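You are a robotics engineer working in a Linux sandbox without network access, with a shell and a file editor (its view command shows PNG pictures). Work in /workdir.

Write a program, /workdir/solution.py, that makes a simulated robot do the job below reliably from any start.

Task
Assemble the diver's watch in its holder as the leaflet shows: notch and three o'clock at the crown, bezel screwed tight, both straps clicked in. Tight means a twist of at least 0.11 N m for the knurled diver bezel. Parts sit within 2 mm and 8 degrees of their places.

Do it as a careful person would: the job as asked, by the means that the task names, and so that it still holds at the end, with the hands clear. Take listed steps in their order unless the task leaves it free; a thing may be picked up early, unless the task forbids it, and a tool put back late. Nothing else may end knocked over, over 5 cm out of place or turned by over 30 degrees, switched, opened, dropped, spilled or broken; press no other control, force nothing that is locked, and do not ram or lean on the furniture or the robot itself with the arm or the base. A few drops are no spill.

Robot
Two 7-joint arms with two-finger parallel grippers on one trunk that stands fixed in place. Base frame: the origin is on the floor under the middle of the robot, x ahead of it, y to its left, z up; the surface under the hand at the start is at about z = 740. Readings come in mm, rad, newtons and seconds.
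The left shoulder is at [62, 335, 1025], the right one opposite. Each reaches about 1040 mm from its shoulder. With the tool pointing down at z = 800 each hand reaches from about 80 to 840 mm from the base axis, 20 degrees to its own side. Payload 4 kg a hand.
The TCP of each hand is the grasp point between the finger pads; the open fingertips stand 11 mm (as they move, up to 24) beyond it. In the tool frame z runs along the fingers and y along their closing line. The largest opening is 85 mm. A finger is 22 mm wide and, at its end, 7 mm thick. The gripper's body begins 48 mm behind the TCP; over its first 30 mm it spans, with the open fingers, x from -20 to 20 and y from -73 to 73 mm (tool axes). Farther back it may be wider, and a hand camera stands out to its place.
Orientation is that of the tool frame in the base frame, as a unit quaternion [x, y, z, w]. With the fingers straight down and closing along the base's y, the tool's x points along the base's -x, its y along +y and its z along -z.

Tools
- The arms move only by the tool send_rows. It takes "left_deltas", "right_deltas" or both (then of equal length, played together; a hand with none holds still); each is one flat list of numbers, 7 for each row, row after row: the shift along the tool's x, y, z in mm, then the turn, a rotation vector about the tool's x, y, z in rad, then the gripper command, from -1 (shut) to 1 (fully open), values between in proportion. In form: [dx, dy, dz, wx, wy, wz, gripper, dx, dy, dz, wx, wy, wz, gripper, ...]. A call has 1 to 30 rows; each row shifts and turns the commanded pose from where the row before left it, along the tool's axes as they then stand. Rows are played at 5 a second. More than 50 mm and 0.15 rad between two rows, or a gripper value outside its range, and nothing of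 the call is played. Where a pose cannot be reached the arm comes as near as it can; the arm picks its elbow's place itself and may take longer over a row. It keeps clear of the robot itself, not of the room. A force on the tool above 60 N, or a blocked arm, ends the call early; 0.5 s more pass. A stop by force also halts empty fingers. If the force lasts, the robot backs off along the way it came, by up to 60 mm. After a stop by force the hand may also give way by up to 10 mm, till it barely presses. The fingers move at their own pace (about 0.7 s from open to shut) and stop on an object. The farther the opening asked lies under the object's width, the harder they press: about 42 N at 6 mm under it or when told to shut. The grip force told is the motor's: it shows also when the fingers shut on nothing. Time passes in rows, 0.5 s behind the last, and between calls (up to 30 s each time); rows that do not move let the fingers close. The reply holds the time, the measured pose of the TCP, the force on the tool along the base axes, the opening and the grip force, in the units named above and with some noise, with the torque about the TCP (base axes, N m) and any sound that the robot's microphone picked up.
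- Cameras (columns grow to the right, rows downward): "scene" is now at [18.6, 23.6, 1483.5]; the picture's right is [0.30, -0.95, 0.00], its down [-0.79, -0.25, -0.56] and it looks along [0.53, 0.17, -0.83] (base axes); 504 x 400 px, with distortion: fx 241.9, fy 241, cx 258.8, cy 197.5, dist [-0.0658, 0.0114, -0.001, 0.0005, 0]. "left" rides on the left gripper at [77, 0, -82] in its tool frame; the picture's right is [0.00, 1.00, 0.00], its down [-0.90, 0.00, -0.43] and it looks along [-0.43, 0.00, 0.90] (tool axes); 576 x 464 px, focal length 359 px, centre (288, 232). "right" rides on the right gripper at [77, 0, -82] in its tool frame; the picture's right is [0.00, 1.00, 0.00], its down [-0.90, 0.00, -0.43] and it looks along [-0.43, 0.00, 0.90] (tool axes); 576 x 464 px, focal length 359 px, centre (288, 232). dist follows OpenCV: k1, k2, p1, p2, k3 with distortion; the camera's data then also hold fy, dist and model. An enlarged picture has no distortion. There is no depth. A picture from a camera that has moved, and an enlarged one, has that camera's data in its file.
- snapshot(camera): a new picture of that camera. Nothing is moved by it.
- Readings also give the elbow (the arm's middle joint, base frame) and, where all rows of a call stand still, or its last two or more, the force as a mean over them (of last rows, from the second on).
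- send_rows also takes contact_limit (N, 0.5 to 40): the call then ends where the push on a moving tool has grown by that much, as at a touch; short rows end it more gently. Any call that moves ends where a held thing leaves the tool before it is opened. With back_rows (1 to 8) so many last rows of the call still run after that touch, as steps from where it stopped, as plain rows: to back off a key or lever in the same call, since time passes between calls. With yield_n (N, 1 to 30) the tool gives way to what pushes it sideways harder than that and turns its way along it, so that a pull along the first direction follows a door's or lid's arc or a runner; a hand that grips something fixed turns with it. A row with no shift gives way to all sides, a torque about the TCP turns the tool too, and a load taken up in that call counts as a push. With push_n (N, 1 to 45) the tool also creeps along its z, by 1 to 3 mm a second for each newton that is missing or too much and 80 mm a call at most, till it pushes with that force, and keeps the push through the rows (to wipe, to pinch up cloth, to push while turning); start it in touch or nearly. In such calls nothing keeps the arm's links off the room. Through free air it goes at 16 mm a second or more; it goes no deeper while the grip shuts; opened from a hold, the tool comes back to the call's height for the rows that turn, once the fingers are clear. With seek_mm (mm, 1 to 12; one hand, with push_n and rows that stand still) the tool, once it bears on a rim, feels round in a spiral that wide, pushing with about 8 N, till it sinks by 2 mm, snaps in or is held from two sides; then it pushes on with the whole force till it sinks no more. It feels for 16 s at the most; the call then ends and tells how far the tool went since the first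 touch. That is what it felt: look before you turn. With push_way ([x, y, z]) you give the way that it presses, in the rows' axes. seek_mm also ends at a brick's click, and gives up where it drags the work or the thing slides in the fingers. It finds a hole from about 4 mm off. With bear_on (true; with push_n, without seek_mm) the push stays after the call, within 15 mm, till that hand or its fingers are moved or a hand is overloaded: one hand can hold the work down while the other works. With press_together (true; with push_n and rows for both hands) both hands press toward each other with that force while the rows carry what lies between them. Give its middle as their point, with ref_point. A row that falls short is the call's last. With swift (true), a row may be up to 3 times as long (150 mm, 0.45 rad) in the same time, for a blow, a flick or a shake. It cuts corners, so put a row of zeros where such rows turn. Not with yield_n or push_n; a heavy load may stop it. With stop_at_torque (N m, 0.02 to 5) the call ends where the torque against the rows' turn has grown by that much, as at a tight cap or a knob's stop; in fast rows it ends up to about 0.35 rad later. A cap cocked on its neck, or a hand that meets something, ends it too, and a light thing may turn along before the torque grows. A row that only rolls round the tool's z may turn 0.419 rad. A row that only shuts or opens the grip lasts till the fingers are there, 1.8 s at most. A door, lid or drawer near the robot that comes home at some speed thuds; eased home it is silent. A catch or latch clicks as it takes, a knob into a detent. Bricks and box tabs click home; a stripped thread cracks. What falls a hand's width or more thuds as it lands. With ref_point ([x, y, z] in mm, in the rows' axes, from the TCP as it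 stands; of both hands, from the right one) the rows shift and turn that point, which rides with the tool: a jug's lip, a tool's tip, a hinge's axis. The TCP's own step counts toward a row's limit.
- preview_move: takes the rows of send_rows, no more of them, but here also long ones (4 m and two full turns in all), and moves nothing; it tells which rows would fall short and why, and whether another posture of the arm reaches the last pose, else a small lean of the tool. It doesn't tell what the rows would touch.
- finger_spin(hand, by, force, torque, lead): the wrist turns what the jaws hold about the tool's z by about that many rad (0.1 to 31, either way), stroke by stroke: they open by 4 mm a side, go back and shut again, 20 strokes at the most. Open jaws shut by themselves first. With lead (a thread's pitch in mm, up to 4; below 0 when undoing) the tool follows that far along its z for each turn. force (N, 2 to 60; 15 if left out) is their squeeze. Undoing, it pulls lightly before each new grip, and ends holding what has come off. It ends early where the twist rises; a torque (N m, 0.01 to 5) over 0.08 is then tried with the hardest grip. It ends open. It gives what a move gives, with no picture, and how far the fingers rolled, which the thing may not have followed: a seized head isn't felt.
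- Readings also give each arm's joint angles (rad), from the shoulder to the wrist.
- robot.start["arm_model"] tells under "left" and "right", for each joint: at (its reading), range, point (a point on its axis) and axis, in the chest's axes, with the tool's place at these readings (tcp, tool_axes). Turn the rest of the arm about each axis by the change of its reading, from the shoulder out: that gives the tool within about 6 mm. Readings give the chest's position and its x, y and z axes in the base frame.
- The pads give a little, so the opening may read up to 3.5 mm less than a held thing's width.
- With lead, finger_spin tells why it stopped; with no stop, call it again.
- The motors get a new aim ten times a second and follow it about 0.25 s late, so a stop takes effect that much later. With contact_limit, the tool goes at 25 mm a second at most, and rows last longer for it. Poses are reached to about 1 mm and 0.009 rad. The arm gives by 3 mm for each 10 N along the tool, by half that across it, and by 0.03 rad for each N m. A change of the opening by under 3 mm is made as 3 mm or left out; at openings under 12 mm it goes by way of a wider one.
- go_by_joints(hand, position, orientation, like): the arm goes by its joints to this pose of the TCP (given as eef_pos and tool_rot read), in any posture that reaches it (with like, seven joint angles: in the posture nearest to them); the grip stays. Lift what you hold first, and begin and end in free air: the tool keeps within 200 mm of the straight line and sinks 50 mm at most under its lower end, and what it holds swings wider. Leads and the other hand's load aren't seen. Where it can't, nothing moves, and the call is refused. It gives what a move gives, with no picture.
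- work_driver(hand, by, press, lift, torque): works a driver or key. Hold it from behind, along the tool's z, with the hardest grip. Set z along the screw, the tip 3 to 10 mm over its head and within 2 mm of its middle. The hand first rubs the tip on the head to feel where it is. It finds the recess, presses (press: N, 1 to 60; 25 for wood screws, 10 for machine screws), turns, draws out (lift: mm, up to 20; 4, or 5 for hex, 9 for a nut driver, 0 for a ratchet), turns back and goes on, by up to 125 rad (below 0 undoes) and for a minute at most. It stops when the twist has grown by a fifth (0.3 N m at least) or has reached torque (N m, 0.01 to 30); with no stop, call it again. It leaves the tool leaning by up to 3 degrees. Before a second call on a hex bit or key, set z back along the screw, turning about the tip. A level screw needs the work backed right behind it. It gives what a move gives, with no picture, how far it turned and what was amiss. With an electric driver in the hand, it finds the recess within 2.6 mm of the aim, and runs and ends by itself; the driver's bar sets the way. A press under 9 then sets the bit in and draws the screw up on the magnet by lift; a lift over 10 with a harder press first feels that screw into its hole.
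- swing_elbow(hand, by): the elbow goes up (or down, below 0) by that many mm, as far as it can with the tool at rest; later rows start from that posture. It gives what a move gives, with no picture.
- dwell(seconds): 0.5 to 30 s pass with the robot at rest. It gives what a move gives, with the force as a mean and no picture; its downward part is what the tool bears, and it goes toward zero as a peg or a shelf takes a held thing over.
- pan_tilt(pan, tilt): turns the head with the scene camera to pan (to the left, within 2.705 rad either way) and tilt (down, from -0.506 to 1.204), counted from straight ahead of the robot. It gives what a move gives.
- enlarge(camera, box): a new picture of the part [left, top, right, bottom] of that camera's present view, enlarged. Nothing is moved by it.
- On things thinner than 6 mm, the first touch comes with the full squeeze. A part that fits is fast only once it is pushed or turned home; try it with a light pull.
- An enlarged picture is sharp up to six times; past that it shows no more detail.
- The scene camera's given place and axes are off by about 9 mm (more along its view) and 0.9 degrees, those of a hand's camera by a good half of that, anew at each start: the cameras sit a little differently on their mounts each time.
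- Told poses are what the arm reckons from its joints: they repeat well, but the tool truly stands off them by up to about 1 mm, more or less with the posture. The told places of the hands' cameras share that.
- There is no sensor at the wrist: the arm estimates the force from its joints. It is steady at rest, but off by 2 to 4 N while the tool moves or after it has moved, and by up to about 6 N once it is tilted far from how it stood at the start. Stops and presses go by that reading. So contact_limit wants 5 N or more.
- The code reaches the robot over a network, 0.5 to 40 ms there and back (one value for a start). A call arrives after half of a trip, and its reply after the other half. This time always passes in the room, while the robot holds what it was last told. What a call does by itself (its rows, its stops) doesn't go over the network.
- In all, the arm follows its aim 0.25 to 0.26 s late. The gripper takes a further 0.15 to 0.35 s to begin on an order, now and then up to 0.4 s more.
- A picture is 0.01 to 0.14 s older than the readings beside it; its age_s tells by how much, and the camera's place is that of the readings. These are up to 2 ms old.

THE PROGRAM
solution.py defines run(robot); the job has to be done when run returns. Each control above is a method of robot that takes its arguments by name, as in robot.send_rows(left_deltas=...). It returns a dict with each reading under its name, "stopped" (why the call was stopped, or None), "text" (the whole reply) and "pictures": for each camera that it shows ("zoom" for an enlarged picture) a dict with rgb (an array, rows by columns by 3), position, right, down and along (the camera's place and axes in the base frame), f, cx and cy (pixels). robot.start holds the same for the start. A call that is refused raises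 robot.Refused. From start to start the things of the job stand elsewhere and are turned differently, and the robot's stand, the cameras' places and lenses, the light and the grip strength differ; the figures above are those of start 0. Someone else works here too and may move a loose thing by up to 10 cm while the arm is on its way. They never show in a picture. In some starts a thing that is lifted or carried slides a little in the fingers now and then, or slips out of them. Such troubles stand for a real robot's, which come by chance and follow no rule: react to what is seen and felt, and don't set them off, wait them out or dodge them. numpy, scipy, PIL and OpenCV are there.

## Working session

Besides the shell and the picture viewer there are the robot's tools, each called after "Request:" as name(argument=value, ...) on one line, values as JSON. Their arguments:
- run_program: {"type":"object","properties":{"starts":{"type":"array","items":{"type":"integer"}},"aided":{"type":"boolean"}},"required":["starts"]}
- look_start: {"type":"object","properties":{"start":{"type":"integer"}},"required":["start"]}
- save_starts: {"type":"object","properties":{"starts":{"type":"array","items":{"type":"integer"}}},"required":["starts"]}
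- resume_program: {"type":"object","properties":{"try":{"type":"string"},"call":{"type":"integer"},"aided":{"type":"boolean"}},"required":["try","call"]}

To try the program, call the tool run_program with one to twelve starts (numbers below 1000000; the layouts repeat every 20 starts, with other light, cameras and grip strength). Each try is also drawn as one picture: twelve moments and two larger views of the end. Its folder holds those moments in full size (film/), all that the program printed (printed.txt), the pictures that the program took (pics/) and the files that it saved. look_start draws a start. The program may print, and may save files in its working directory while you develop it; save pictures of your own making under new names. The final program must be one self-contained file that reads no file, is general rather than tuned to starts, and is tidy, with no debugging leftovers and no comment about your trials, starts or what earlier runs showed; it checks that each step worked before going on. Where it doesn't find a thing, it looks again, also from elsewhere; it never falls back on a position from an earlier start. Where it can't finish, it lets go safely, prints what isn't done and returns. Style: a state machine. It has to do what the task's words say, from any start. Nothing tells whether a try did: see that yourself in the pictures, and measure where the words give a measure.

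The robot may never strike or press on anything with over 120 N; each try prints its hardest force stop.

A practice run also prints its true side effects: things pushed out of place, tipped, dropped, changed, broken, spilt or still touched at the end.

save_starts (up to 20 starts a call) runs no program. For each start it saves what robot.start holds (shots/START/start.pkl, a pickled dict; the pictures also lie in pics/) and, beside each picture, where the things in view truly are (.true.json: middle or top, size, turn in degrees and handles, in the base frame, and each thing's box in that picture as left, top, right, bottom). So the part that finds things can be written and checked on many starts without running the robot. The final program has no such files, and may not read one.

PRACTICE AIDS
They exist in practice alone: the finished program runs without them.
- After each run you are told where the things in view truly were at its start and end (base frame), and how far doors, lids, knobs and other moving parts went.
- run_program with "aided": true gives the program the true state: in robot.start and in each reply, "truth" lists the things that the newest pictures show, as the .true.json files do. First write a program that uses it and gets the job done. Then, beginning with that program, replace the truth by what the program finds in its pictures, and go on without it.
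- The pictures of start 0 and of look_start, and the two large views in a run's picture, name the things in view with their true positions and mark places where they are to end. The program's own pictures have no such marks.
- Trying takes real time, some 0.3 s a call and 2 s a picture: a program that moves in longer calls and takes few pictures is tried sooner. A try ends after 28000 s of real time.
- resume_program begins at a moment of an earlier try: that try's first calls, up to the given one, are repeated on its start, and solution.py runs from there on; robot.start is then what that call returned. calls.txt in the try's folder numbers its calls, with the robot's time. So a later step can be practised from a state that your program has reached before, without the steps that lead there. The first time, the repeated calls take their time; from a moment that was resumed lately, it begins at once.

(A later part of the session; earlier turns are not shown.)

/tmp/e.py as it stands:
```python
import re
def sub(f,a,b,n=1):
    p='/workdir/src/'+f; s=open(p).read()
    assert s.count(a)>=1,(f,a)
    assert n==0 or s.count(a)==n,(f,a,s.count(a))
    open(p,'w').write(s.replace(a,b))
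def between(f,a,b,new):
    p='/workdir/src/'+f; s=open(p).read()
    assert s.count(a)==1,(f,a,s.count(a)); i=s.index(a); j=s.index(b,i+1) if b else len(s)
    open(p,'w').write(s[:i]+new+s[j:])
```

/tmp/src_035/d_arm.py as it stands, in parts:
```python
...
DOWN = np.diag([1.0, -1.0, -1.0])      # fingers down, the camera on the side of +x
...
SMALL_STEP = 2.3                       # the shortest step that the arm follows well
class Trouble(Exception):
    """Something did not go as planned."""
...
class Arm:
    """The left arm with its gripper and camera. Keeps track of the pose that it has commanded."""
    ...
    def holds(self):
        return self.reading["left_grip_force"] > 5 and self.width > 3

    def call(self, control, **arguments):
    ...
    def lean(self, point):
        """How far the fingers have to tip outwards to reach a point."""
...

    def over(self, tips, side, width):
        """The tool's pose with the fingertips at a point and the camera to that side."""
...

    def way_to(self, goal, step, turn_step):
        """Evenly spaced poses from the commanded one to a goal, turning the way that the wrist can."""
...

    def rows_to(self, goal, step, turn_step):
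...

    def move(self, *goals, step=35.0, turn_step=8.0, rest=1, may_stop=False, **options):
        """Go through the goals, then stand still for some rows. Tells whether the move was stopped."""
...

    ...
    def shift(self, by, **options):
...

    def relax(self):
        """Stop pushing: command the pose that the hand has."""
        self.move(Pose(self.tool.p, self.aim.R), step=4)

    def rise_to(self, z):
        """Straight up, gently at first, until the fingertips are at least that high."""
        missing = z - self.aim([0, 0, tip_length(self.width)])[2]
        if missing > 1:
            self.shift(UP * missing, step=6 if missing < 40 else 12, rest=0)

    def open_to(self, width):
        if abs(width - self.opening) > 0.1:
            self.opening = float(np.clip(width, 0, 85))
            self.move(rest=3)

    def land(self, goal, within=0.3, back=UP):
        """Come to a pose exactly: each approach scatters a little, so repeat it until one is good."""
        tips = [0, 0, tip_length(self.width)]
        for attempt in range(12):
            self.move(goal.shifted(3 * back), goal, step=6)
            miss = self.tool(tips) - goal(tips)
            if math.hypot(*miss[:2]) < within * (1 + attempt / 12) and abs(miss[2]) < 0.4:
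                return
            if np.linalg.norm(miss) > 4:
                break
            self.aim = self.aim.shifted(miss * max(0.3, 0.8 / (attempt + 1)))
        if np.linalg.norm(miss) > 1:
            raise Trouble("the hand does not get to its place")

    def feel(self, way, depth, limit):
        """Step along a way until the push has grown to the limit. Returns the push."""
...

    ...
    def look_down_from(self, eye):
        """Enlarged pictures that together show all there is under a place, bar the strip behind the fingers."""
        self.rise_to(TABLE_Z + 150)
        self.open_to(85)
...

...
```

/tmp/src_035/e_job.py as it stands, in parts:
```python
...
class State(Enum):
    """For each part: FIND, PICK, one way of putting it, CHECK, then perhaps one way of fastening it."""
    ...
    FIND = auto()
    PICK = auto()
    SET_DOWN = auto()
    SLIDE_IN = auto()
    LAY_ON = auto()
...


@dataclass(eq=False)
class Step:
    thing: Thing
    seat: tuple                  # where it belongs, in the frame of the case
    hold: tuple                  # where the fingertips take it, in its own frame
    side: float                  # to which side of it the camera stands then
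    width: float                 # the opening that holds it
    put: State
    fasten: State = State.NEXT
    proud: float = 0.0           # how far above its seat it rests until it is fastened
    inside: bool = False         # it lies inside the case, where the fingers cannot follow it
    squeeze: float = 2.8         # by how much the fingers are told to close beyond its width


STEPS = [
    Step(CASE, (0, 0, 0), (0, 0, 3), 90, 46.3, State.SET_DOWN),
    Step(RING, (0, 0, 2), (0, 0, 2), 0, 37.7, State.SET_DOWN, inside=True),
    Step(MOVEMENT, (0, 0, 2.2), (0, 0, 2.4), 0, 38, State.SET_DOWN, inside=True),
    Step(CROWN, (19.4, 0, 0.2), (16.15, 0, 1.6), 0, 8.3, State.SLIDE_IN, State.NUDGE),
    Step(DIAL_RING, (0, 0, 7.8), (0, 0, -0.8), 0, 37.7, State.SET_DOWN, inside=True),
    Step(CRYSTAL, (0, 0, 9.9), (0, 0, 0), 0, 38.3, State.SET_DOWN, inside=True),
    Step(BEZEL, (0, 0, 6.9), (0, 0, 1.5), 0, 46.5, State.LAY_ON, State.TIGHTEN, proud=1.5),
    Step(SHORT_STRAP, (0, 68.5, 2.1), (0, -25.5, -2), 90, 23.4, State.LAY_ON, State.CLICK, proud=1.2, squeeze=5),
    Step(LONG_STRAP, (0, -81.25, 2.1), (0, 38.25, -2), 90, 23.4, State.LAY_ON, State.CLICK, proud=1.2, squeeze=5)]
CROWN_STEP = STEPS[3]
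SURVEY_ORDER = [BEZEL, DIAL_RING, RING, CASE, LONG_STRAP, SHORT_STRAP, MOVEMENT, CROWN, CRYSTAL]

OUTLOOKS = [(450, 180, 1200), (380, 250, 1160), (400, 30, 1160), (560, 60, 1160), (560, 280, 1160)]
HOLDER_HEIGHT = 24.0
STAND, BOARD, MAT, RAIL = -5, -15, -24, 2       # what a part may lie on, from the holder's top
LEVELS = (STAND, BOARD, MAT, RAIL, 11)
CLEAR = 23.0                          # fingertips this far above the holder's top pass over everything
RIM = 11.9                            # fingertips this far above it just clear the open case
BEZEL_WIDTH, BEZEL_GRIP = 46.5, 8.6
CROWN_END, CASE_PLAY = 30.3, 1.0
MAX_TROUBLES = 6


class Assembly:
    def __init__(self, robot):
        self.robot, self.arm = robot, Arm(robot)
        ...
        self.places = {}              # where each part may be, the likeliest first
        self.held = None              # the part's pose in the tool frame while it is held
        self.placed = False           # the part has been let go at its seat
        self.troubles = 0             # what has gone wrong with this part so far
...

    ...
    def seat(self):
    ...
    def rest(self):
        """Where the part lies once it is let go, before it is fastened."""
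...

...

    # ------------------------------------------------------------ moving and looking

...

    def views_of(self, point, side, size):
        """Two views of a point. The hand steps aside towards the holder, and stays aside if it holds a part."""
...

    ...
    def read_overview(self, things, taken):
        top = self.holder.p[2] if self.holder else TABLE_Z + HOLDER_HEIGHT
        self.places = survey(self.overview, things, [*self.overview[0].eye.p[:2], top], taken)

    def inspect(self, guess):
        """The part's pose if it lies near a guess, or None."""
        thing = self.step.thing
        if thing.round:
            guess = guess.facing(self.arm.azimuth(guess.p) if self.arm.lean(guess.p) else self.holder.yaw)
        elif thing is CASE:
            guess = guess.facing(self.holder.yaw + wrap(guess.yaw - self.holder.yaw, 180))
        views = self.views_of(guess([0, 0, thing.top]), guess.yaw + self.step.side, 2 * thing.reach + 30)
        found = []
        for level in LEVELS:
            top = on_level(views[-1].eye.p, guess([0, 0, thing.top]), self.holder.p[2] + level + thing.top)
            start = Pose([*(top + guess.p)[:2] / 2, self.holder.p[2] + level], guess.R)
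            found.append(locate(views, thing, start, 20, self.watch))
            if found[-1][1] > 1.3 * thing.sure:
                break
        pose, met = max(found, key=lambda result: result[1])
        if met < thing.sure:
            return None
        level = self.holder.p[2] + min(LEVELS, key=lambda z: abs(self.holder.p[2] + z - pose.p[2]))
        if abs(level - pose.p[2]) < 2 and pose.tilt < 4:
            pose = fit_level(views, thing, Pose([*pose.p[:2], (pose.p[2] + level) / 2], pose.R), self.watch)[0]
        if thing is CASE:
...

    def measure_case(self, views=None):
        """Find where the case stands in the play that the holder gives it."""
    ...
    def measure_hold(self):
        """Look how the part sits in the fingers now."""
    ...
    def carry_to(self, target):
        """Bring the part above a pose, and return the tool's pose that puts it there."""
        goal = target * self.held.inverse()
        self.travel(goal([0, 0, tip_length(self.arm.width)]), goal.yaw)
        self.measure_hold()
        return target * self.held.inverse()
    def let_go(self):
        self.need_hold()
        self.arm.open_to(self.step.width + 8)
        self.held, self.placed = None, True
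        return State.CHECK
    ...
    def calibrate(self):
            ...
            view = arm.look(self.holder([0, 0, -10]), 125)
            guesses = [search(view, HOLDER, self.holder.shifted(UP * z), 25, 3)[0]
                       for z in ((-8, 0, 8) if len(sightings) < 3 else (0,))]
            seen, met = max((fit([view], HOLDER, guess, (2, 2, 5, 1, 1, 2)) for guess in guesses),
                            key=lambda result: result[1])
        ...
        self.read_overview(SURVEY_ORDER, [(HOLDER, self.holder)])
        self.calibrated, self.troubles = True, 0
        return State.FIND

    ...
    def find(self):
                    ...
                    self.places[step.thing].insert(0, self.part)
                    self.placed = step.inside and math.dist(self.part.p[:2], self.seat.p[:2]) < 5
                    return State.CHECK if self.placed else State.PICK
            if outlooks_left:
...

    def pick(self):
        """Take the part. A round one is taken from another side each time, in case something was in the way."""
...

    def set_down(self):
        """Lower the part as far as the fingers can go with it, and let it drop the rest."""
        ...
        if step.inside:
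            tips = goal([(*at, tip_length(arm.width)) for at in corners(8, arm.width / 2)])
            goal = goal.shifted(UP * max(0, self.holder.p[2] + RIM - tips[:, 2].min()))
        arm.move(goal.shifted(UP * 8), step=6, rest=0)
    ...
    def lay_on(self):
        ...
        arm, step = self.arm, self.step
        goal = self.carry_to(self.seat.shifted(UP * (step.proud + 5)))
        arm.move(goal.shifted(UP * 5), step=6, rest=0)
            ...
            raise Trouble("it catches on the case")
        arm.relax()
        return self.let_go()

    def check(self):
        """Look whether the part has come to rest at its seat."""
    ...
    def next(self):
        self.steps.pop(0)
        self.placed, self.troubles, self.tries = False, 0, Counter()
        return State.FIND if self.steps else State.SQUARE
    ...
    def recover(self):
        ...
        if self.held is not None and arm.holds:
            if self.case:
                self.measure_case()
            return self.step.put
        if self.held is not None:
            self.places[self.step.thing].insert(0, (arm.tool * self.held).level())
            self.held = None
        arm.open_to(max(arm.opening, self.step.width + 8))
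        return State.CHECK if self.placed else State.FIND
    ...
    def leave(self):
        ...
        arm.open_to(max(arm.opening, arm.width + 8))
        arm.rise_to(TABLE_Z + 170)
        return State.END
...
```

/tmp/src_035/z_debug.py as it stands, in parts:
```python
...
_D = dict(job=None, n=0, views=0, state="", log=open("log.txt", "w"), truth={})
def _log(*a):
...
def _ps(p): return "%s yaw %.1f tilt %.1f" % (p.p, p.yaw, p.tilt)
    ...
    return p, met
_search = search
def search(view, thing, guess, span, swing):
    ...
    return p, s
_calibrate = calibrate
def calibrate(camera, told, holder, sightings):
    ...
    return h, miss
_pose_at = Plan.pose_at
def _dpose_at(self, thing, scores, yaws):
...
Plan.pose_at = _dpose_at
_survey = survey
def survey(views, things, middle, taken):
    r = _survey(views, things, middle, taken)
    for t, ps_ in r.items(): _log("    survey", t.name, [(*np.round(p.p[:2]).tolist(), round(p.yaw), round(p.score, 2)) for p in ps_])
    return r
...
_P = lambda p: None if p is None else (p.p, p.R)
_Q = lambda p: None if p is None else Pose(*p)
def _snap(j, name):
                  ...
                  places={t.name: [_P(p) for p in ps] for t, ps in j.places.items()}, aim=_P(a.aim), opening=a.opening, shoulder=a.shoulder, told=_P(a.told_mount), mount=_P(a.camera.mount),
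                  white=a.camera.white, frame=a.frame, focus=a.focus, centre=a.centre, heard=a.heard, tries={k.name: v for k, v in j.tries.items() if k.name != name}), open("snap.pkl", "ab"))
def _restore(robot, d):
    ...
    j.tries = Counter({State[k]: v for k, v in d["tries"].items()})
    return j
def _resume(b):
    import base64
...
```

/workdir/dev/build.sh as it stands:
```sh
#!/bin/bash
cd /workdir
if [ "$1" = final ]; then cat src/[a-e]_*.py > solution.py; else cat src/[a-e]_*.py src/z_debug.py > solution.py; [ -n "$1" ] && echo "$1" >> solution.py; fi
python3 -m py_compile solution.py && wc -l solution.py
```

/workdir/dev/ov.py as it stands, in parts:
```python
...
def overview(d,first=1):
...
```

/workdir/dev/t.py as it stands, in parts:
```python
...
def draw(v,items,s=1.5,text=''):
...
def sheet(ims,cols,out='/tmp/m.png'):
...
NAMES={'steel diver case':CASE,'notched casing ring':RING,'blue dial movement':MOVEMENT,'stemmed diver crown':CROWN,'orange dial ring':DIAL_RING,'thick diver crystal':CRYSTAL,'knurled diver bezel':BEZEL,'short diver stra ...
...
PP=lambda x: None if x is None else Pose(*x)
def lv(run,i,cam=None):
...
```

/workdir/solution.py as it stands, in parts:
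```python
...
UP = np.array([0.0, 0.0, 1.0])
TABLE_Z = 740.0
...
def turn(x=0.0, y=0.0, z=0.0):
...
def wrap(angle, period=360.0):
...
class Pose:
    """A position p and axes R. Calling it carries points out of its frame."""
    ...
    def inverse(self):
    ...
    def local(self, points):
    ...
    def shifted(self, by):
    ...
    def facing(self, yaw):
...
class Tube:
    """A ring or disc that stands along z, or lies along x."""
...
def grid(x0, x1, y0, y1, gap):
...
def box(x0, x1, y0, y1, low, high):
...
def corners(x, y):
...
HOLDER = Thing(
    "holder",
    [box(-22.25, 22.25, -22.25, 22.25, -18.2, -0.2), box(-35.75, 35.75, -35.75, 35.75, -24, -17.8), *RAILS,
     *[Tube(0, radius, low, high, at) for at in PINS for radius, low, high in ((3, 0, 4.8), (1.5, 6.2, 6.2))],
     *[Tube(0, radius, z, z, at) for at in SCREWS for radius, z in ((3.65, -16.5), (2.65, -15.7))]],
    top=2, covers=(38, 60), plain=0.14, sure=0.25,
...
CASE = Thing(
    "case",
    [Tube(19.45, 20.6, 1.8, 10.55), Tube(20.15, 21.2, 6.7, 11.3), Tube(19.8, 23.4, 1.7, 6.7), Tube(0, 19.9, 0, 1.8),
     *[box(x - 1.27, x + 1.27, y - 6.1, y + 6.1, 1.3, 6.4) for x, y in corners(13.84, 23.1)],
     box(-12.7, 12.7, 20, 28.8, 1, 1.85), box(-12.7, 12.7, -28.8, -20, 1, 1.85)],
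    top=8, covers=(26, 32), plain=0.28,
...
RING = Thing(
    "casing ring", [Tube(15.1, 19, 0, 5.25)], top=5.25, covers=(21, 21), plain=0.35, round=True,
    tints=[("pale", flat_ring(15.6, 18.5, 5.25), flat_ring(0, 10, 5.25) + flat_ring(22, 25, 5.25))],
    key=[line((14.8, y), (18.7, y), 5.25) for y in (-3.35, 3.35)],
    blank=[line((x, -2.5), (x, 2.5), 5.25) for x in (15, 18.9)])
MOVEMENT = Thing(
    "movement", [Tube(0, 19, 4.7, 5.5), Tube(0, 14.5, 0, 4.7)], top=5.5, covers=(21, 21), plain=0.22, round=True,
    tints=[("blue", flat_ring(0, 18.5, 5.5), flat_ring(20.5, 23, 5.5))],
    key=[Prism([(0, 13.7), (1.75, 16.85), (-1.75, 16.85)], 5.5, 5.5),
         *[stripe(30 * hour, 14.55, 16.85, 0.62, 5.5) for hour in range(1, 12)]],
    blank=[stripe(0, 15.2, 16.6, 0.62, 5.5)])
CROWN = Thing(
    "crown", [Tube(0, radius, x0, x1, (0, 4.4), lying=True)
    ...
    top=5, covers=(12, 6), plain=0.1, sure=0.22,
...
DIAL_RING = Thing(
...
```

```bash
cd /workdir; cat > /tmp/a.py <<'E'
exec(open('/tmp/e.py').read())
f='d_arm.py'
sub(f,'["left_grip_force"] > 5 and','["left_grip_force"] > 2.5 and')
between(f,'    def over(self','    def way_to','''    def over(self, tips, side, width, pitch=0):
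        """The tool's pose with the fingertips at a point and the camera to that side.

        With a pitch the fingers point that much towards the side, and their low corners are at the point.
        """
        azimuth = self.azimuth(tips)
        if pitch:
            return Pose(tips, turn(z=side) @ turn(y=-pitch) @ DOWN) * Pose((11, 0, -tip_length(width)))
        axes = turn(z=azimuth) @ turn(y=-self.lean(tips)) @ turn(z=side - azimuth) @ DOWN
        return Pose(tips, axes) * Pose((0, 0, -tip_length(width)))

''')
sub(f,'step=35.0, turn_step=8.0','step=25.0, turn_step=8.0')
between(f,'    def relax(self','    def feel(','''    def relax(self):
        """Stop pushing: command the pose that the hand has."""
        self.move(Pose(self.tool.p, self.aim.R), step=4, may_stop=True)

    def rise(self, by):
        """Straight up, gently when it is not far."""
        if by > 1:
            self.shift(UP * by, step=6 if by < 40 else 12, rest=0)

    def open_to(self, width):
        if abs(width - self.opening) > 0.1:
            self.opening = float(np.clip(width, 0, 85))
            if self.move(rest=3, may_stop=True):
                self.move(rest=3, may_stop=True)

    def land(self, goal, within=0.3, back=UP):
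        """Come to a pose exactly: each approach scatters a little, so repeat it until one is good."""
        tips = [0, 0, tip_length(self.width)]
        for attempt in range(12):
            self.move(goal.shifted(3 * back), goal, step=6)
            miss = self.tool(tips) - goal(tips)
            if math.hypot(*miss[:2]) < within * (1 + attempt / 12) and abs(miss[2]) < 0.4:
                return
            if miss @ back > 2.5 or miss @ back > 1 and attempt > 1:
                break
            self.aim = self.aim.shifted(miss * max(0.3, 0.8 / (attempt + 1)))
        if np.linalg.norm(miss) > 1:
            raise Trouble("something is in the way of the hand")

''')
sub(f,"self.rise_to(TABLE_Z + 150)","self.rise(TABLE_Z + 150 - self.tips[2])")

f='e_job.py'
sub(f,'''    PICK = auto()
''','''    PICK = auto()
    SET_ASIDE = auto()
''')
between(f,'@dataclass(eq=False)\nclass Step','CROWN_STEP','''@dataclass(eq=False)
class Step:
    thing: Thing
    seat: tuple                  # where it belongs, in the frame of the case
    waists: list                 # where the fingers can close on it: x, y, the camera's side, the width there
    brim: float                  # the height in its own frame up to which they touch it
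    depth: float                 # how far below the brim the fingertips should go
    put: State
    fasten: State = State.NEXT
    ahead: float = 0.0           # how far from the waist, towards the camera, the middle of the fingers stands
    only_way: bool = False       # no grip but the first leaves the fingers room at the seat
    proud: float = 0.0           # how far above its seat it rests until it is fastened
    inside: bool = False         # it lies inside the case, where the fingers cannot follow it
    squeeze: float = 2.8         # by how much the fingers are told to close beyond its width

    @property
    def width(self):
        return self.waists[0][3]


@dataclass
class Grip:
    tool: Pose
    waist: np.ndarray            # the point between the fingers, in the part's frame
    width: float
    pitch: float
    grounded: bool               # the fingertips go down until they touch
    proper: bool                 # the part can be taken to its seat like this


def diameters(width, first=0, sides=range(-45, 135, 15)):
    return [(0, 0, first + side, width) for side in sorted(sides, key=abs)]


def crossways(*places):
    return [(0, y, 90, width) for y, width in places]


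STEPS = [
    Step(CASE, (0, 0, 0), diameters(46.3, 90, range(-30, 31, 15)), 6.7, 3.7, State.SET_DOWN, only_way=True),
    Step(RING, (0, 0, 2), diameters(37.7), 5.25, 3.4, State.SET_DOWN, inside=True),
    Step(MOVEMENT, (0, 0, 2.2), diameters(38), 5.5, 3.4, State.SET_DOWN, inside=True),
    Step(CROWN, (19.4, 0, 0.2), [(7.15, 0, 0, 8.3)], 4.9, 3.3, State.SLIDE_IN, State.NUDGE, ahead=9, only_way=True),
    Step(DIAL_RING, (0, 0, 7.8), diameters(37.7), 2, 3.8, State.SET_DOWN, inside=True),
    Step(CRYSTAL, (0, 0, 9.9), diameters(38.3), 2.65, 3.5, State.SET_DOWN, inside=True),
    Step(BEZEL, (0, 0, 6.9), diameters(46.5), 5.7, 4.2, State.LAY_ON, State.TIGHTEN, proud=1.5),
    Step(SHORT_STRAP, (0, 68.5, 2.1), crossways((-25.5, 23.4), (-14, 22.9), (-2, 22.3), (12, 22)), 3.4, 5.4,
         State.LAY_ON, State.CLICK, proud=1.2, squeeze=6.5),
    Step(LONG_STRAP, (0, -81.25, 2.1), crossways((38.25, 23.4), (24, 22.9), (10, 22.4), (-4, 21.9), (-18, 21.4)), 3.4, 5.4,
         State.LAY_ON, State.CLICK, proud=1.2, squeeze=5)]
''')
sub(f,'''CLEAR = 23.0                          # fingertips this far above the holder's top pass over everything
''','''CLEAR = 21.0                          # what is this far above the holder's top passes over everything
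BITE, CORNER_BITE = 2.7, 1.5          # how far the fingers have to reach below a brim to hold
CORNER_PITCH = 45                     # so pitched, the fingers' corners pinch what is too flat for their ends
''')
sub(f,"MAX_TROUBLES = 6","MAX_TROUBLES = 8")
sub(f,'''        self.held = None              # the part's pose in the tool frame while it is held
''','''        self.boards = []              # (board, pose)
        self.grip = None
        self.grips_tried = []         # the tool's poses in grips that have failed
        self.held = None              # the part's pose in the tool frame while it is held
        self.lost_at = None           # about where the part was when it slipped out
''')
between(f,'    # ------------------------------------------------------------ moving and looking','    def views_of','''    def relief(self):
        """The heights of all that is known, bar the part itself and the stand that it lies on."""
        bodies = [(thing.solids, pose) for thing, pose in [(HOLDER, self.holder), *self.watch]]
        bodies += [(step.thing.solids, pose.shifted(UP * 3)) for step in self.steps[1:] for pose in self.places[step.thing][:1]]
        for board, pose in self.boards:
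            stands = [(solids, pose * Pose((*at, 0))) for at, solids in board.values()]
            bodies += [(BOARD, pose)] + [stand for stand in stands if math.dist(stand[1].p, self.part.p) > 5]
        return Relief(self.holder.p, bodies)

    # ------------------------------------------------------------ moving and looking

    def lowest(self, tool):
        """The height of the lowest point of the fingers and of what they hold, with the tool at a pose."""
        points = finger_ends(self.arm.width)
        if self.held is not None:
            points = np.r_[points, outline(self.step.thing.solids, self.held, UP, 3)[0]]
        return tool(points)[:, 2].min()

    def travel_over(self, goal):
        """Up, then across to above a pose of the tool, clear of everything."""
        arm, clear = self.arm, self.holder.p[2] + CLEAR
        arm.rise(clear - 1 - self.lowest(arm.aim))
        margin = 0
        if self.held is None:
            arm.opening, margin = 85.0, tip_length(0) - tip_length(arm.width)
        arm.cross_to(goal.shifted(UP * max(0, clear + margin - self.lowest(goal))))

    def travel(self, tips, side):
        self.travel_over(self.arm.over(tips, side, 0))

''')
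sub(f,'''        self.places = survey(self.overview, things, [*self.overview[0].eye.p[:2], top], taken)
''','''        self.places = survey(self.overview, things, [*self.overview[0].eye.p[:2], top], taken)
        if self.lost_at:
            self.places[self.step.thing].insert(1, self.lost_at)
            self.lost_at = None
''')
between(f,'    def inspect(self','        if thing is CASE:\n            self.travel(pose([50','''    def inspect(self, guess):
        """The part's pose if it lies near a guess, or None. It is sought on a stand first, then lying anyhow."""
        thing, levels = self.step.thing, self.holder.p[2] + np.array(LEVELS)
        if thing.round:
            square = [pose.yaw for board, pose in self.boards if thing in board] or [self.holder.yaw]
            guess = guess.facing(self.arm.azimuth(guess.p) if self.arm.lean(guess.p) else square[0])
        elif thing is CASE:
            guess = guess.facing(self.holder.yaw + wrap(guess.yaw - self.holder.yaw, 180))
        span = 30 if self.troubles else 20
        views = self.views_of(guess([0, 0, thing.top]), guess.yaw + self.step.waists[0][2], 2 * (thing.reach + span) - 10)
        pose, met = locate(views, thing, guess, span, levels[:1], [(0, 0)], self.watch)
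        if self.troubles or met < 1.3 * thing.sure or pose.tilt > 4 or abs(pose.p[2] - levels[0]) > 2.5:
            pose, met = max((pose, met), locate(views, thing, guess, span, levels, [(0, 0)] + thing.leans, self.watch),
                            key=lambda result: result[1])
        if met < thing.sure:
            return None
        level = levels[np.abs(levels - pose.p[2]).argmin()]
        if abs(level - pose.p[2]) < 2.5 and pose.tilt < 4:
            pose = fit_level(views, thing, pose.shifted(UP * (level - pose.p[2]) / 2), self.watch)[0]
            pose.p[2] = level
''')
sub(f,'''        goal = target * self.held.inverse()
        self.travel(goal([0, 0, tip_length(self.arm.width)]), goal.yaw)
''','''        self.travel_over(target * self.held.inverse())
''')
sub(f,"self.arm.open_to(self.step.width + 8)\n        self.held, self.placed","self.arm.open_to(self.grip.width + 8)\n        self.held, self.placed")
between(f,'            guesses = [search(view, HOLDER','            seen, met = max(','''            attitudes = [turn(z=self.holder.yaw + swing) for swing in (-3, 0, 3)]
            guesses = []
            for z in (-8, 0, 8) if len(sightings) < 3 else (0,):
                found = zip(search(view, HOLDER, self.holder([0, 0, HOLDER.top + z]), 25, attitudes), attitudes)
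                (top, _), attitude = max(found, key=lambda result: result[0][1])
                guesses.append(Pose(top - UP * HOLDER.top, attitude))
''')
sub(f,'''        self.calibrated, self.troubles = True, 0
''','''        poses = [board_under(self.places, board, self.holder.p[2] + STAND) for board in BOARDS]
        self.boards = [(board, pose) for board, pose in zip(BOARDS, poses) if pose]
        self.calibrated, self.troubles = True, 0
''')
sub(f,'''                    self.placed = step.inside and math.dist(self.part.p[:2], self.seat.p[:2]) < 5
''','''                    near = math.dist(self.part.p[:2], self.seat.p[:2]) < 5
                    self.placed = near and (self.tries[State.CENTRE] < 4 if step.inside else not self.tries[State.CHECK])
''')
between(f,'    def pick(self','    def set_down','''    def grips(self):
        """The ways to take the part that leave room for the fingers, each with its cost."""
        arm, step, part, relief = self.arm, self.step, self.part, self.relief()
        stances = [(step.ahead, 0, 0)] + [(ahead, 0, 20) for ahead in (0, 7, -7) if ahead != step.ahead]
        if step.thing.round and step.brim < BITE + 0.5:
            stances.append((0, CORNER_PITCH, 40))
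        for (rank, (x, y, side, width)), (ahead, pitch, cost) in itertools.product(enumerate(step.waists), stances):
            waist, across = np.array([x, y, step.brim]), part.R @ turn(z=side)[:, 1]
            side, slope = math.degrees(math.atan2(across[1], across[0])) - 90, abs(across[2])
            if pitch:
                azimuth = arm.azimuth(part.p)
                side = azimuth + 90 + wrap(side - azimuth - 90, 180)
                cost += abs(side - azimuth - 75) / 5 if 45 < side - azimuth < 110 else math.inf
            tips = part(waist) + turn(z=side) @ [ahead, 0, -step.depth - slope * width / 2]
            width *= math.sqrt(1 - slope ** 2)
            tool = arm.over(tips, side, width, pitch)
            ends = tool(finger_ends(width, 9))
            higher = max(0.0, (relief.under(ends) - ends[:, 2]).max())
            if step.depth - higher < (CORNER_BITE if pitch else BITE) or slope > (0.2 if step.thing.round else 0.7):
                continue
            first = rank == 0 and ahead == step.ahead
            proper = slope < 0.08 and part.tilt < (20 if step.thing.reach < 20 else 6) and (first or not step.only_way)
            cost += rank * (not pitch) + 100 * slope + 60 * (not proper) + 4 * higher
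            cost += 100 * sum(math.dist(tool.p, other.p) < 8 and abs(wrap(tool.yaw - other.yaw, 180)) < 25
                              for other in self.grips_tried)
            yield cost, Grip(tool.shifted(UP * higher), waist, width, pitch, higher > 0, proper)

    def pick(self):
        arm, step, part = self.arm, self.step, self.part
        cost, grip = min(self.grips(), key=lambda option: option[0], default=(math.inf, None))
        if cost == math.inf:
            raise Trouble("there is no room for the fingers")
        self.grip = grip
        self.grips_tried.append(grip.tool)
        self.travel_over(grip.tool)
        arm.open_to(grip.width + 9)
        arm.move(grip.tool.shifted(UP * 5), step=5, contact_limit=8)
        arm.land(grip.tool.shifted(UP * 2.5 * grip.grounded))
        if grip.grounded:
            arm.feel(-UP, 4, 3)
            arm.relax()
        arm.open_to(grip.width - step.squeeze)
        if not arm.holds or arm.width > grip.width + 2.5:
            raise Trouble("the fingers did not get hold of it")
        self.grips_tried, arm.heard = [], ""
        if step.thing.round and not step.thing.key and grip.proper:
            part = part.facing(grip.tool.yaw + (self.seat.yaw - arm.azimuth(self.seat.p) - 75 if grip.pitch else 0))
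        self.held = arm.tool.inverse() * part
        if not grip.proper:
            return State.SET_ASIDE
        square = turn(x=-math.degrees(math.asin(self.held.R[1, 2]))) @ self.held.R
        self.held = Pose(self.held(grip.waist) * [1, 0, 1] - square @ grip.waist, square)
        return step.put

    def set_aside(self):
        """Lay a part that leant or was hemmed in on the nearest free, flat place, to take it properly from there."""
        arm, step, relief = self.arm, self.step, self.relief()
        x, y, side, width = step.waists[0]
        flat = Pose(R=turn(z=self.part.yaw))
        needed = [flat(faces([box(-x, x, -y, y, 0, 0)], 2)) for x, y in [np.add(step.thing.covers, 5)]]
        needed += [flat([x, y, 0]) + faces([Tube(0, width / 2 + 22, 0, 0)], 2), arm.tool(finger_ends(arm.width, 12)) - self.part.p]
        spots = self.holder.p + np.c_[(*grid(-130, 130, -200, 220, 6), np.zeros(43 * 70))]
        heights = relief.under(spots[:, None] + np.vstack(needed))
        spots[:, 2] = heights.max(1)
        costs = np.linalg.norm(spots - self.part.p, axis=1) + 1000 * (np.ptp(heights, axis=1) > 1)
        spot = spots[np.argmin(costs + [20 * arm.lean(spot) for spot in spots])]
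        goal = arm.tool.shifted(spot - self.part.p)
        goal = goal.shifted(UP * (spot[2] + 4 - self.lowest(goal)))
        self.travel_over(goal)
        arm.move(goal, step=5, contact_limit=8)
        arm.feel(-UP, arm.tips[2] - spot[2], 2.5)
        arm.relax()
        arm.open_to(self.grip.width + 9)
        self.held, self.places[step.thing] = None, [Pose(spot, flat.R)]
        if self.tries[State.SET_ASIDE] > 2:
            raise Trouble("it does not come to lie flat")
        return State.FIND

''')
sub(f,'''            tips = goal([(*at, tip_length(arm.width)) for at in corners(8, arm.width / 2)])
''','''            tips = goal([(*at, tip_length(arm.width)) for at in corners(11, arm.width / 2)])
''')
between(f,'        goal = self.carry_to(self.seat.shifted(UP * (step.proud + 5)))','        arm.relax()\n        return self.let_go()\n\n    def check','''        above, width = self.rest.shifted(UP * 5), arm.width
        goal = self.carry_to(above)
        arm.move(goal.shifted(UP * 5), step=6, rest=0)
        arm.land(goal)
        if arm.width > width + 2:             # squashed rubber has sprung back
            self.measure_hold()
            arm.land(above * self.held.inverse())
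        arm.feel(-UP, 9, 3)
        if self.rest.local(arm.tool(self.held(self.grip.waist)))[2] - step.brim > 1.2:
            raise Trouble("it catches on the case")
''')
sub(f,"self.placed, self.troubles, self.tries = False, 0, Counter()","self.placed, self.troubles, self.tries, self.grips_tried = False, 0, Counter(), []")
sub(f,'''            if self.case:
                self.measure_case()
            return self.step.put
        if self.held is not None:
            self.places[self.step.thing].insert(0, (arm.tool * self.held).level())
            self.held = None
''','''            if self.case and self.grip.proper:
                self.measure_case()
            return self.step.put if self.grip.proper else State.SET_ASIDE
        if self.held is not None:
            self.lost_at, self.held = (arm.tool * self.held).level(), None
            self.lost_at.p[2] = self.holder.p[2] + STAND
            self.places[self.step.thing] = []
''')
sub(f,"arm.rise_to(TABLE_Z + 170)","arm.rise(TABLE_Z + 170 - arm.tips[2])")
sub(f,"STAND, BOARD, MAT, RAIL = -5, -15, -24, 2       # what a part may lie on, from the holder's top\nLEVELS = (STAND, BOARD, MAT, RAIL, 11)","STAND = -5.0                          # heights count from the holder's top\nLEVELS = (STAND, -15, -24, 2, 11)     # what a part may lie on: a stand, a board, the mat, a rail, the case")

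f='z_debug.py'
between(f,'_search = search','_calibrate =','')
between(f,'_pose_at = Plan','_survey =','')
sub(f,"round(p.yaw), round(p.score, 2))","round(p.yaw))")
sub(f,"heard=a.heard, tries=","heard=a.heard, boards=[(BOARDS.index(b), _P(p)) for b, p in j.boards], grip=j.grip and (_P(j.grip.tool), j.grip.waist, j.grip.width, j.grip.pitch, j.grip.grounded, j.grip.proper), troubles=j.troubles, lost_at=_P(j.lost_at), tries=")
sub(f,"    return j\n","""    j.boards = [(BOARDS[i], _Q(p)) for i, p in d.get("boards", [])]; j.troubles = d.get("troubles", 0); j.lost_at = _Q(d.get("lost_at"))
    j.grip = d.get("grip") and Grip(_Q(d["grip"][0]), *d["grip"][1:])
    return j
""")
open('/workdir/src/z_debug.py','a').write('''_grips = Assembly.grips
def _dgrips(self):
    g = sorted(_grips(self), key=lambda o: o[0])
    for c, x in g[:1]: _log("    grip of", len(g), "part", _ps(self.part), "cost %.0f" % c, "side %.0f" % x.tool.yaw, "tips", x.tool([0, 0, tip_length(x.width)]) - self.part.p, "pitch", x.pitch, "grounded", x.grounded, "proper", x.proper)
    return g
Assembly.grips = _dgrips
def _stress(drops=1, only=range(9), seed=0):
    rng = np.random.default_rng(seed + int(_time.time())); done = Counter(); cross = Arm.cross_to
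    def cross_to(a, goal):
        j = _D["job"]; n = len(STEPS) - len(j.steps)
        if j.held is None or _D["state"] not in ("SET_DOWN", "SLIDE_IN", "LAY_ON") or done[n] >= drops or n not in only: return cross(a, goal)
        done[n] += 1; j.troubles = 0
        way = a.way_to(goal, 25, 8); k = int(rng.integers(0, max(1, len(way) - 1)))
        rows = list(a.rows_to(goal, 25, 8))[:k + 3]
        _log("  DROP at row", k, "of", len(way))
        a.opening = a.width - 3
        a.call("send_rows", left_deltas=[float(v) for i, r in enumerate(rows) for v in (*r, ((j.grip.width + 8) if i >= k else j.grip.width - j.step.squeeze) / 42.5 - 1)])
        a.opening, a.aim = j.grip.width + 8, a.tool
        a.move(rest=3, may_stop=True)
        raise Trouble("dropped on purpose")
    Arm.cross_to = cross_to
''')
E
python3 /tmp/a.py && dev/build.sh && python3 -m pyflakes solution.py 2>/dev/null | head; grep -n "rise_to\|step.hold\|step.side" src/*.py
```

```text
1670 solution.py
```

```bash
cd /workdir; cat > /tmp/a.py <<'E'
exec(open('/tmp/e.py').read())
f='e_job.py'
between(f,'        arm.land(grip.tool.shifted(UP * 2.5','        arm.open_to(grip.width - step.squeeze)','''        arm.land(grip.tool.shifted(UP * 0.6 * grip.grounded))
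        if grip.grounded:
            arm.shift(-UP * SMALL_STEP)
''')
between('b_things.py','def finger_ends','def fingers(','''def finger_ends(width, room=0.0):
    """Points in the last bit of both fingers, in the tool frame, and on their way to opening by more room."""
    x, y = grid(-12, 12, width / 2, (width + room) / 2 + 8, 1.5)
    return np.vstack([np.c_[x, side * y, np.full_like(x, tip_length(width) - back)] for side in (-1, 1) for back in (0, 6, 12, 20)])


''')
E
python3 /tmp/a.py; dev/build.sh; cat > /tmp/a.py <<'E'
exec(open('/workdir/dev/t.py').read())
ims=[]
for run,ids,n in (('035_start3',(71,72),'long diver strap'),('035_start3',(75,76),'long diver strap'),('035_start5',(51,52),'orange dial ring'),('035_start5',(43,44),'orange dial ring'),('035_start5',(45,46),'orange dial ring'),('035_start8',(49,50),'orange dial ring')):
    vs=[lv(run,i) for i in ids]; d=vs[1].d; th=NAMES[n]; c,yaw,tilt,_=d['truth'][n]; H=PP(d['holder'])
    t=time.time()
    pose,met=locate(vs,th,Pose(np.add(c,[8,-6,0]),turn(z=yaw+7)),30,H.p[2]+np.array([-5,-15,-24,2,11]),[(0,0)]+th.leans,[])
    print(run,ids,d['state'],c,yaw,tilt,'|',pose([0,0,th.top/2]),'%.0f %.0f met %.2f t %.1f'%(pose.yaw,pose.tilt,met,time.time()-t))
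    ims.append(cv2.resize(draw(vs[1],[(th,pose)]),(480,387)))
sheet(ims,3)
E
python3 /tmp/a.py
```

```text
1669 solution.py
035_start3 (71, 72) FIND [451.0, 36.0, 756.0] -88.0 29 | [450.22  36.71 755.97] -88 28 met 0.60 t 56.2
035_start3 (75, 76) FIND [451.0, 36.0, 756.0] -88.0 29 | [459.   30.  757.7] -81 0 met 0.00 t 8.4
035_start5 (51, 52) FIND [484.0, 362.0, 756.0] -92.0 20 | [483.96 361.93 756.08] -85 19 met 0.51 t 9.2
035_start5 (43, 44) FIND [481.0, 361.0, 756.0] -92.0 20 | [481.57 360.87 757.06] -85 20 met 0.67 t 9.1
035_start5 (45, 46) FIND [482.0, 361.0, 756.0] -92.0 20 | [481.96 360.95 757.06] -85 20 met 0.65 t 9.2
035_start8 (49, 50) FIND [572.0, 265.0, 750.0] -101.0 0 | [571.86 263.77 750.55] -94 1 met 0.44 t 9.3
```

```bash
cd /workdir; cat > /tmp/a.py <<'E'
exec(open('/workdir/dev/t.py').read())
import cProfile,pstats
run,ids,n=('035_start3',(71,72),'long diver strap')
vs=[lv(run,i) for i in ids]; d=vs[1].d; th=NAMES[n]; c,yaw,tilt,_=d['truth'][n]; H=PP(d['holder'])
cProfile.run("locate(vs,th,Pose(np.add(c,[8,-6,0]),turn(z=yaw+7)),30,H.p[2]+np.array([-5]),[(0,0)]+th.leans,[])",'/tmp/prof')
pstats.Stats('/tmp/prof').sort_stats('cumtime').print_stats(12)
E
python3 /tmp/a.py | cut -c1-150 | tail -20; nproc
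```

```text
         480090 function calls (480088 primitive calls) in 10.605 seconds

   Ordered by: cumulative time
   List reduced from 220 to 12 due to restriction <12>

   ncalls  tottime  percall  cumtime  percall filename:lineno(function)
        1    0.000    0.000   10.605   10.605 {built-in method builtins.exec}
        1    0.000    0.000   10.604   10.604 <string>:1(<module>)
        1    0.002    0.002   10.604   10.604 /workdir/src/c_vision.py:260(locate)
      200    0.058    0.000   10.086    0.050 /workdir/src/c_vision.py:231(search)
      200    0.042    0.000    9.603    0.048 /workdir/src/c_vision.py:101(match)
      618    0.019    0.000    7.745    0.013 /workdir/src/c_vision.py:42(shows)
      618    0.482    0.001    7.576    0.012 /workdir/src/c_vision.py:61(in_sight)
     2694    0.188    0.000    6.641    0.002 /workdir/src/a_geometry.py:125(contains)
     2706    1.467    0.001    6.454    0.002 /workdir/src/a_geometry.py:122(outside_by)
    18951    5.483    0.000    5.483    0.000 {method 'reduce' of 'numpy.ufunc' objects}
     3406    0.004    0.000    5.020    0.001 {method 'max' of 'numpy.ndarray' objects}


2
```

```bash
cd /workdir; cat > /tmp/b.py <<'E'
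exec(open('/tmp/e.py').read())
between('a_geometry.py','    def outside_by','    def contains(self, points):\n        z =','''    def outside_by(self, points):
        x, y = np.ascontiguousarray(points[..., 0]), np.ascontiguousarray(points[..., 1])
        return np.max([(x - cx) * nx + (y - cy) * ny for (cx, cy), (nx, ny) in zip(self.corners, self.outward)], axis=0)

''')
E
python3 /tmp/b.py; python3 /tmp/a.py | cut -c1-150 | tail -20 | head -14;  dev/build.sh "_stress(1)"
```

```text
         485502 function calls (485500 primitive calls) in 5.522 seconds

   Ordered by: cumulative time
   List reduced from 224 to 12 due to restriction <12>

   ncalls  tottime  percall  cumtime  percall filename:lineno(function)
        1    0.000    0.000    5.522    5.522 {built-in method builtins.exec}
        1    0.000    0.000    5.522    5.522 <string>:1(<module>)
        1    0.002    0.002    5.522    5.522 /workdir/src/c_vision.py:260(locate)
      200    0.066    0.000    4.999    0.025 /workdir/src/c_vision.py:231(search)
      200    0.043    0.000    4.480    0.022 /workdir/src/c_vision.py:101(match)
      618    0.020    0.000    2.344    0.004 /workdir/src/c_vision.py:42(shows)
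      618    0.541    0.001    2.158    0.003 /workdir/src/c_vision.py:61(in_sight)
      396    0.007    0.000    1.889    0.005 /workdir/src/c_vision.py:112(correlate)
1671 solution.py
```

Request:
run_program(starts=[0,12], aided=true)

```text
start 0: the program ran to its end; ended at 732 s after 411 calls; force stops 0; side effects: none; picture: runs/038_start0/film.png
truly, at the start (base frame, mm): steel diver case middle [610.0, 238.0, 765.0], turned -101.0 degrees; notched casing ring middle [586.0, 318.0, 761.0], turned -101.0 degrees; blue dial movement middle [518.0, 255.0, 763.0], turned -101.0 degrees; stemmed diver crown middle [607.0, 64.0, 763.0], turned -99.0 degrees; orange dial ring middle [478.0, 338.0, 760.0], turned -101.0 degrees; knurled diver bezel middle [595.0, -12.0, 763.0], turned -99.0 degrees; short diver strap middle [470.0, 81.0, 762.0], turned -99.0 degrees; long diver strap middle [456.0, 10.0, 761.0], turned -99.0 degrees; case parts board middle [530.0, 290.0, 750.0], turned -101.0 degrees; strap parts board middle [507.0, 38.0, 752.0], turned -99.0 degrees; clock battery middle [407.0, -227.0, 761.0], turned -90.0 degrees; blue dial pan middle [570.0, -330.0, 760.0], turned -90.0 degrees; rubber shaft washer middle [407.0, -305.0, 760.0], turned -90.0 degrees; dial rest middle [570.0, -330.0, 746.0], turned -90.0 degrees; leaflet middle [833.0, 199.0, 873.0], turned -95.0 degrees; washer board middle [407.0, -315.0, 750.0], turned -90.0 degrees
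truly, at the end (base frame, mm): steel diver case middle [521.0, 155.0, 770.0], turned -91.0 degrees; notched casing ring middle [521.0, 155.0, 768.0], turned -89.0 degrees; blue dial movement middle [515.0, 66.0, 755.0], turned -94.0 degrees; orange dial ring middle [478.0, 339.0, 760.0], turned -101.0 degrees; knurled diver bezel middle [595.0, -12.0, 763.0], turned -99.0 degrees; short diver strap middle [471.0, 79.0, 764.0], turned -102.0 degrees; long diver strap middle [457.0, 10.0, 761.0], turned -99.0 degrees; strap parts board middle [507.0, 38.0, 752.0], turned -99.0 degrees; blue dial pan middle [570.0, -330.0, 760.0], turned -90.0 degrees; dial rest middle [570.0, -330.0, 746.0], turned -90.0 degrees; case parts board middle [530.0, 290.0, 750.0], turned -101.0 degrees; brass shaft washer middle [407.0, -360.0, 760.0], turned -90.0 degrees; rubber shaft washer middle [407.0, -305.0, 760.0], turned -90.0 degrees; knurled shaft nut middle [407.0, -415.0, 762.0], turned -90.0 degrees; washer board middle [407.0, -315.0, 750.0], turned -90.0 degrees; clock battery middle [407.0, -227.0, 761.0], turned -90.0 degrees
SET_DOWN, case: dropped on purpose
SET_DOWN, casing ring: dropped on purpose
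SET_DOWN, movement: dropped on purpose
SET_ASIDE, movement: it does not come to lie flat
SET_ASIDE, movement: it does not come to lie flat
SET_ASIDE, movement: it does not come to lie flat
SET_ASIDE, movement: it does not come to lie flat
SET_ASIDE, movement: it does not come to lie flat
SET_ASIDE, movement: it does not come to lie flat
SET_ASIDE, movement: it does not come to lie flat
SET_ASIDE, movement: it does not come to lie flat
Not done: movement, crown, dial ring, crystal, bezel, short strap, long strap

start 12: the program ran to its end; ended at 553 s after 184 calls; force stops 0; side effects: none; picture: runs/038_start12/film.png
truly, at the start (base frame, mm): steel diver case middle [548.0, 285.0, 765.0], turned -85.0 degrees; notched casing ring middle [504.0, 355.0, 761.0], turned -85.0 degrees; blue dial movement middle [456.0, 277.0, 763.0], turned -85.0 degrees; stemmed diver crown middle [548.0, -8.0, 763.0], turned -114.0 degrees; orange dial ring middle [394.0, 345.0, 760.0], turned -85.0 degrees; thick diver crystal middle [366.0, 268.0, 761.0], turned -85.0 degrees; knurled diver bezel middle [517.0, -79.0, 763.0], turned -114.0 degrees; short diver strap middle [420.0, 42.0, 762.0], turned -114.0 degrees; long diver strap middle [388.0, -23.0, 761.0], turned -114.0 degrees; strap parts board middle [444.0, -8.0, 752.0], turned -114.0 degrees; clock battery middle [307.0, -227.0, 761.0], turned -90.0 degrees; case parts board middle [457.0, 313.0, 750.0], turned -85.0 degrees; rubber shaft washer middle [307.0, -305.0, 760.0], turned -90.0 degrees; washer board middle [307.0, -315.0, 750.0], turned -90.0 degrees; blue dial pan middle [470.0, -330.0, 760.0], turned -90.0 degrees; dial rest middle [470.0, -330.0, 746.0], turned -90.0 degrees
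truly, at the end (base frame, mm): steel diver case middle [469.0, 216.0, 749.0], turned 120.0 degrees; notched casing ring middle [504.0, 355.0, 761.0], turned -85.0 degrees; blue dial movement middle [456.0, 277.0, 763.0], turned -85.0 degrees; stemmed diver crown middle [548.0, -8.0, 763.0], turned -114.0 degrees; orange dial ring middle [394.0, 345.0, 760.0], turned -85.0 degrees; thick diver crystal middle [366.0, 268.0, 761.0], turned -85.0 degrees; knurled diver bezel middle [517.0, -79.0, 763.0], turned -114.0 degrees; short diver strap middle [420.0, 42.0, 762.0], turned -114.0 degrees; long diver strap middle [388.0, -23.0, 761.0], turned -114.0 degrees; case parts board middle [457.0, 313.0, 750.0], turned -85.0 degrees; rubber shaft washer middle [307.0, -305.0, 760.0], turned -90.0 degrees; brass shaft washer middle [307.0, -360.0, 760.0], turned -90.0 degrees; strap parts board middle [444.0, -8.0, 752.0], turned -114.0 degrees; knurled shaft nut middle [307.0, -415.0, 762.0], turned -90.0 degrees; blue dial pan middle [470.0, -330.0, 760.0], turned -90.0 degrees; washer board middle [307.0, -315.0, 750.0], turned -90.0 degrees
CALIBRATE, case: the views of the holder do not agree
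SET_DOWN, case: dropped on purpose
The case is nowhere to be seen.
Not done: case, casing ring, movement, crown, dial ring, crystal, bezel, short strap, long strap
```

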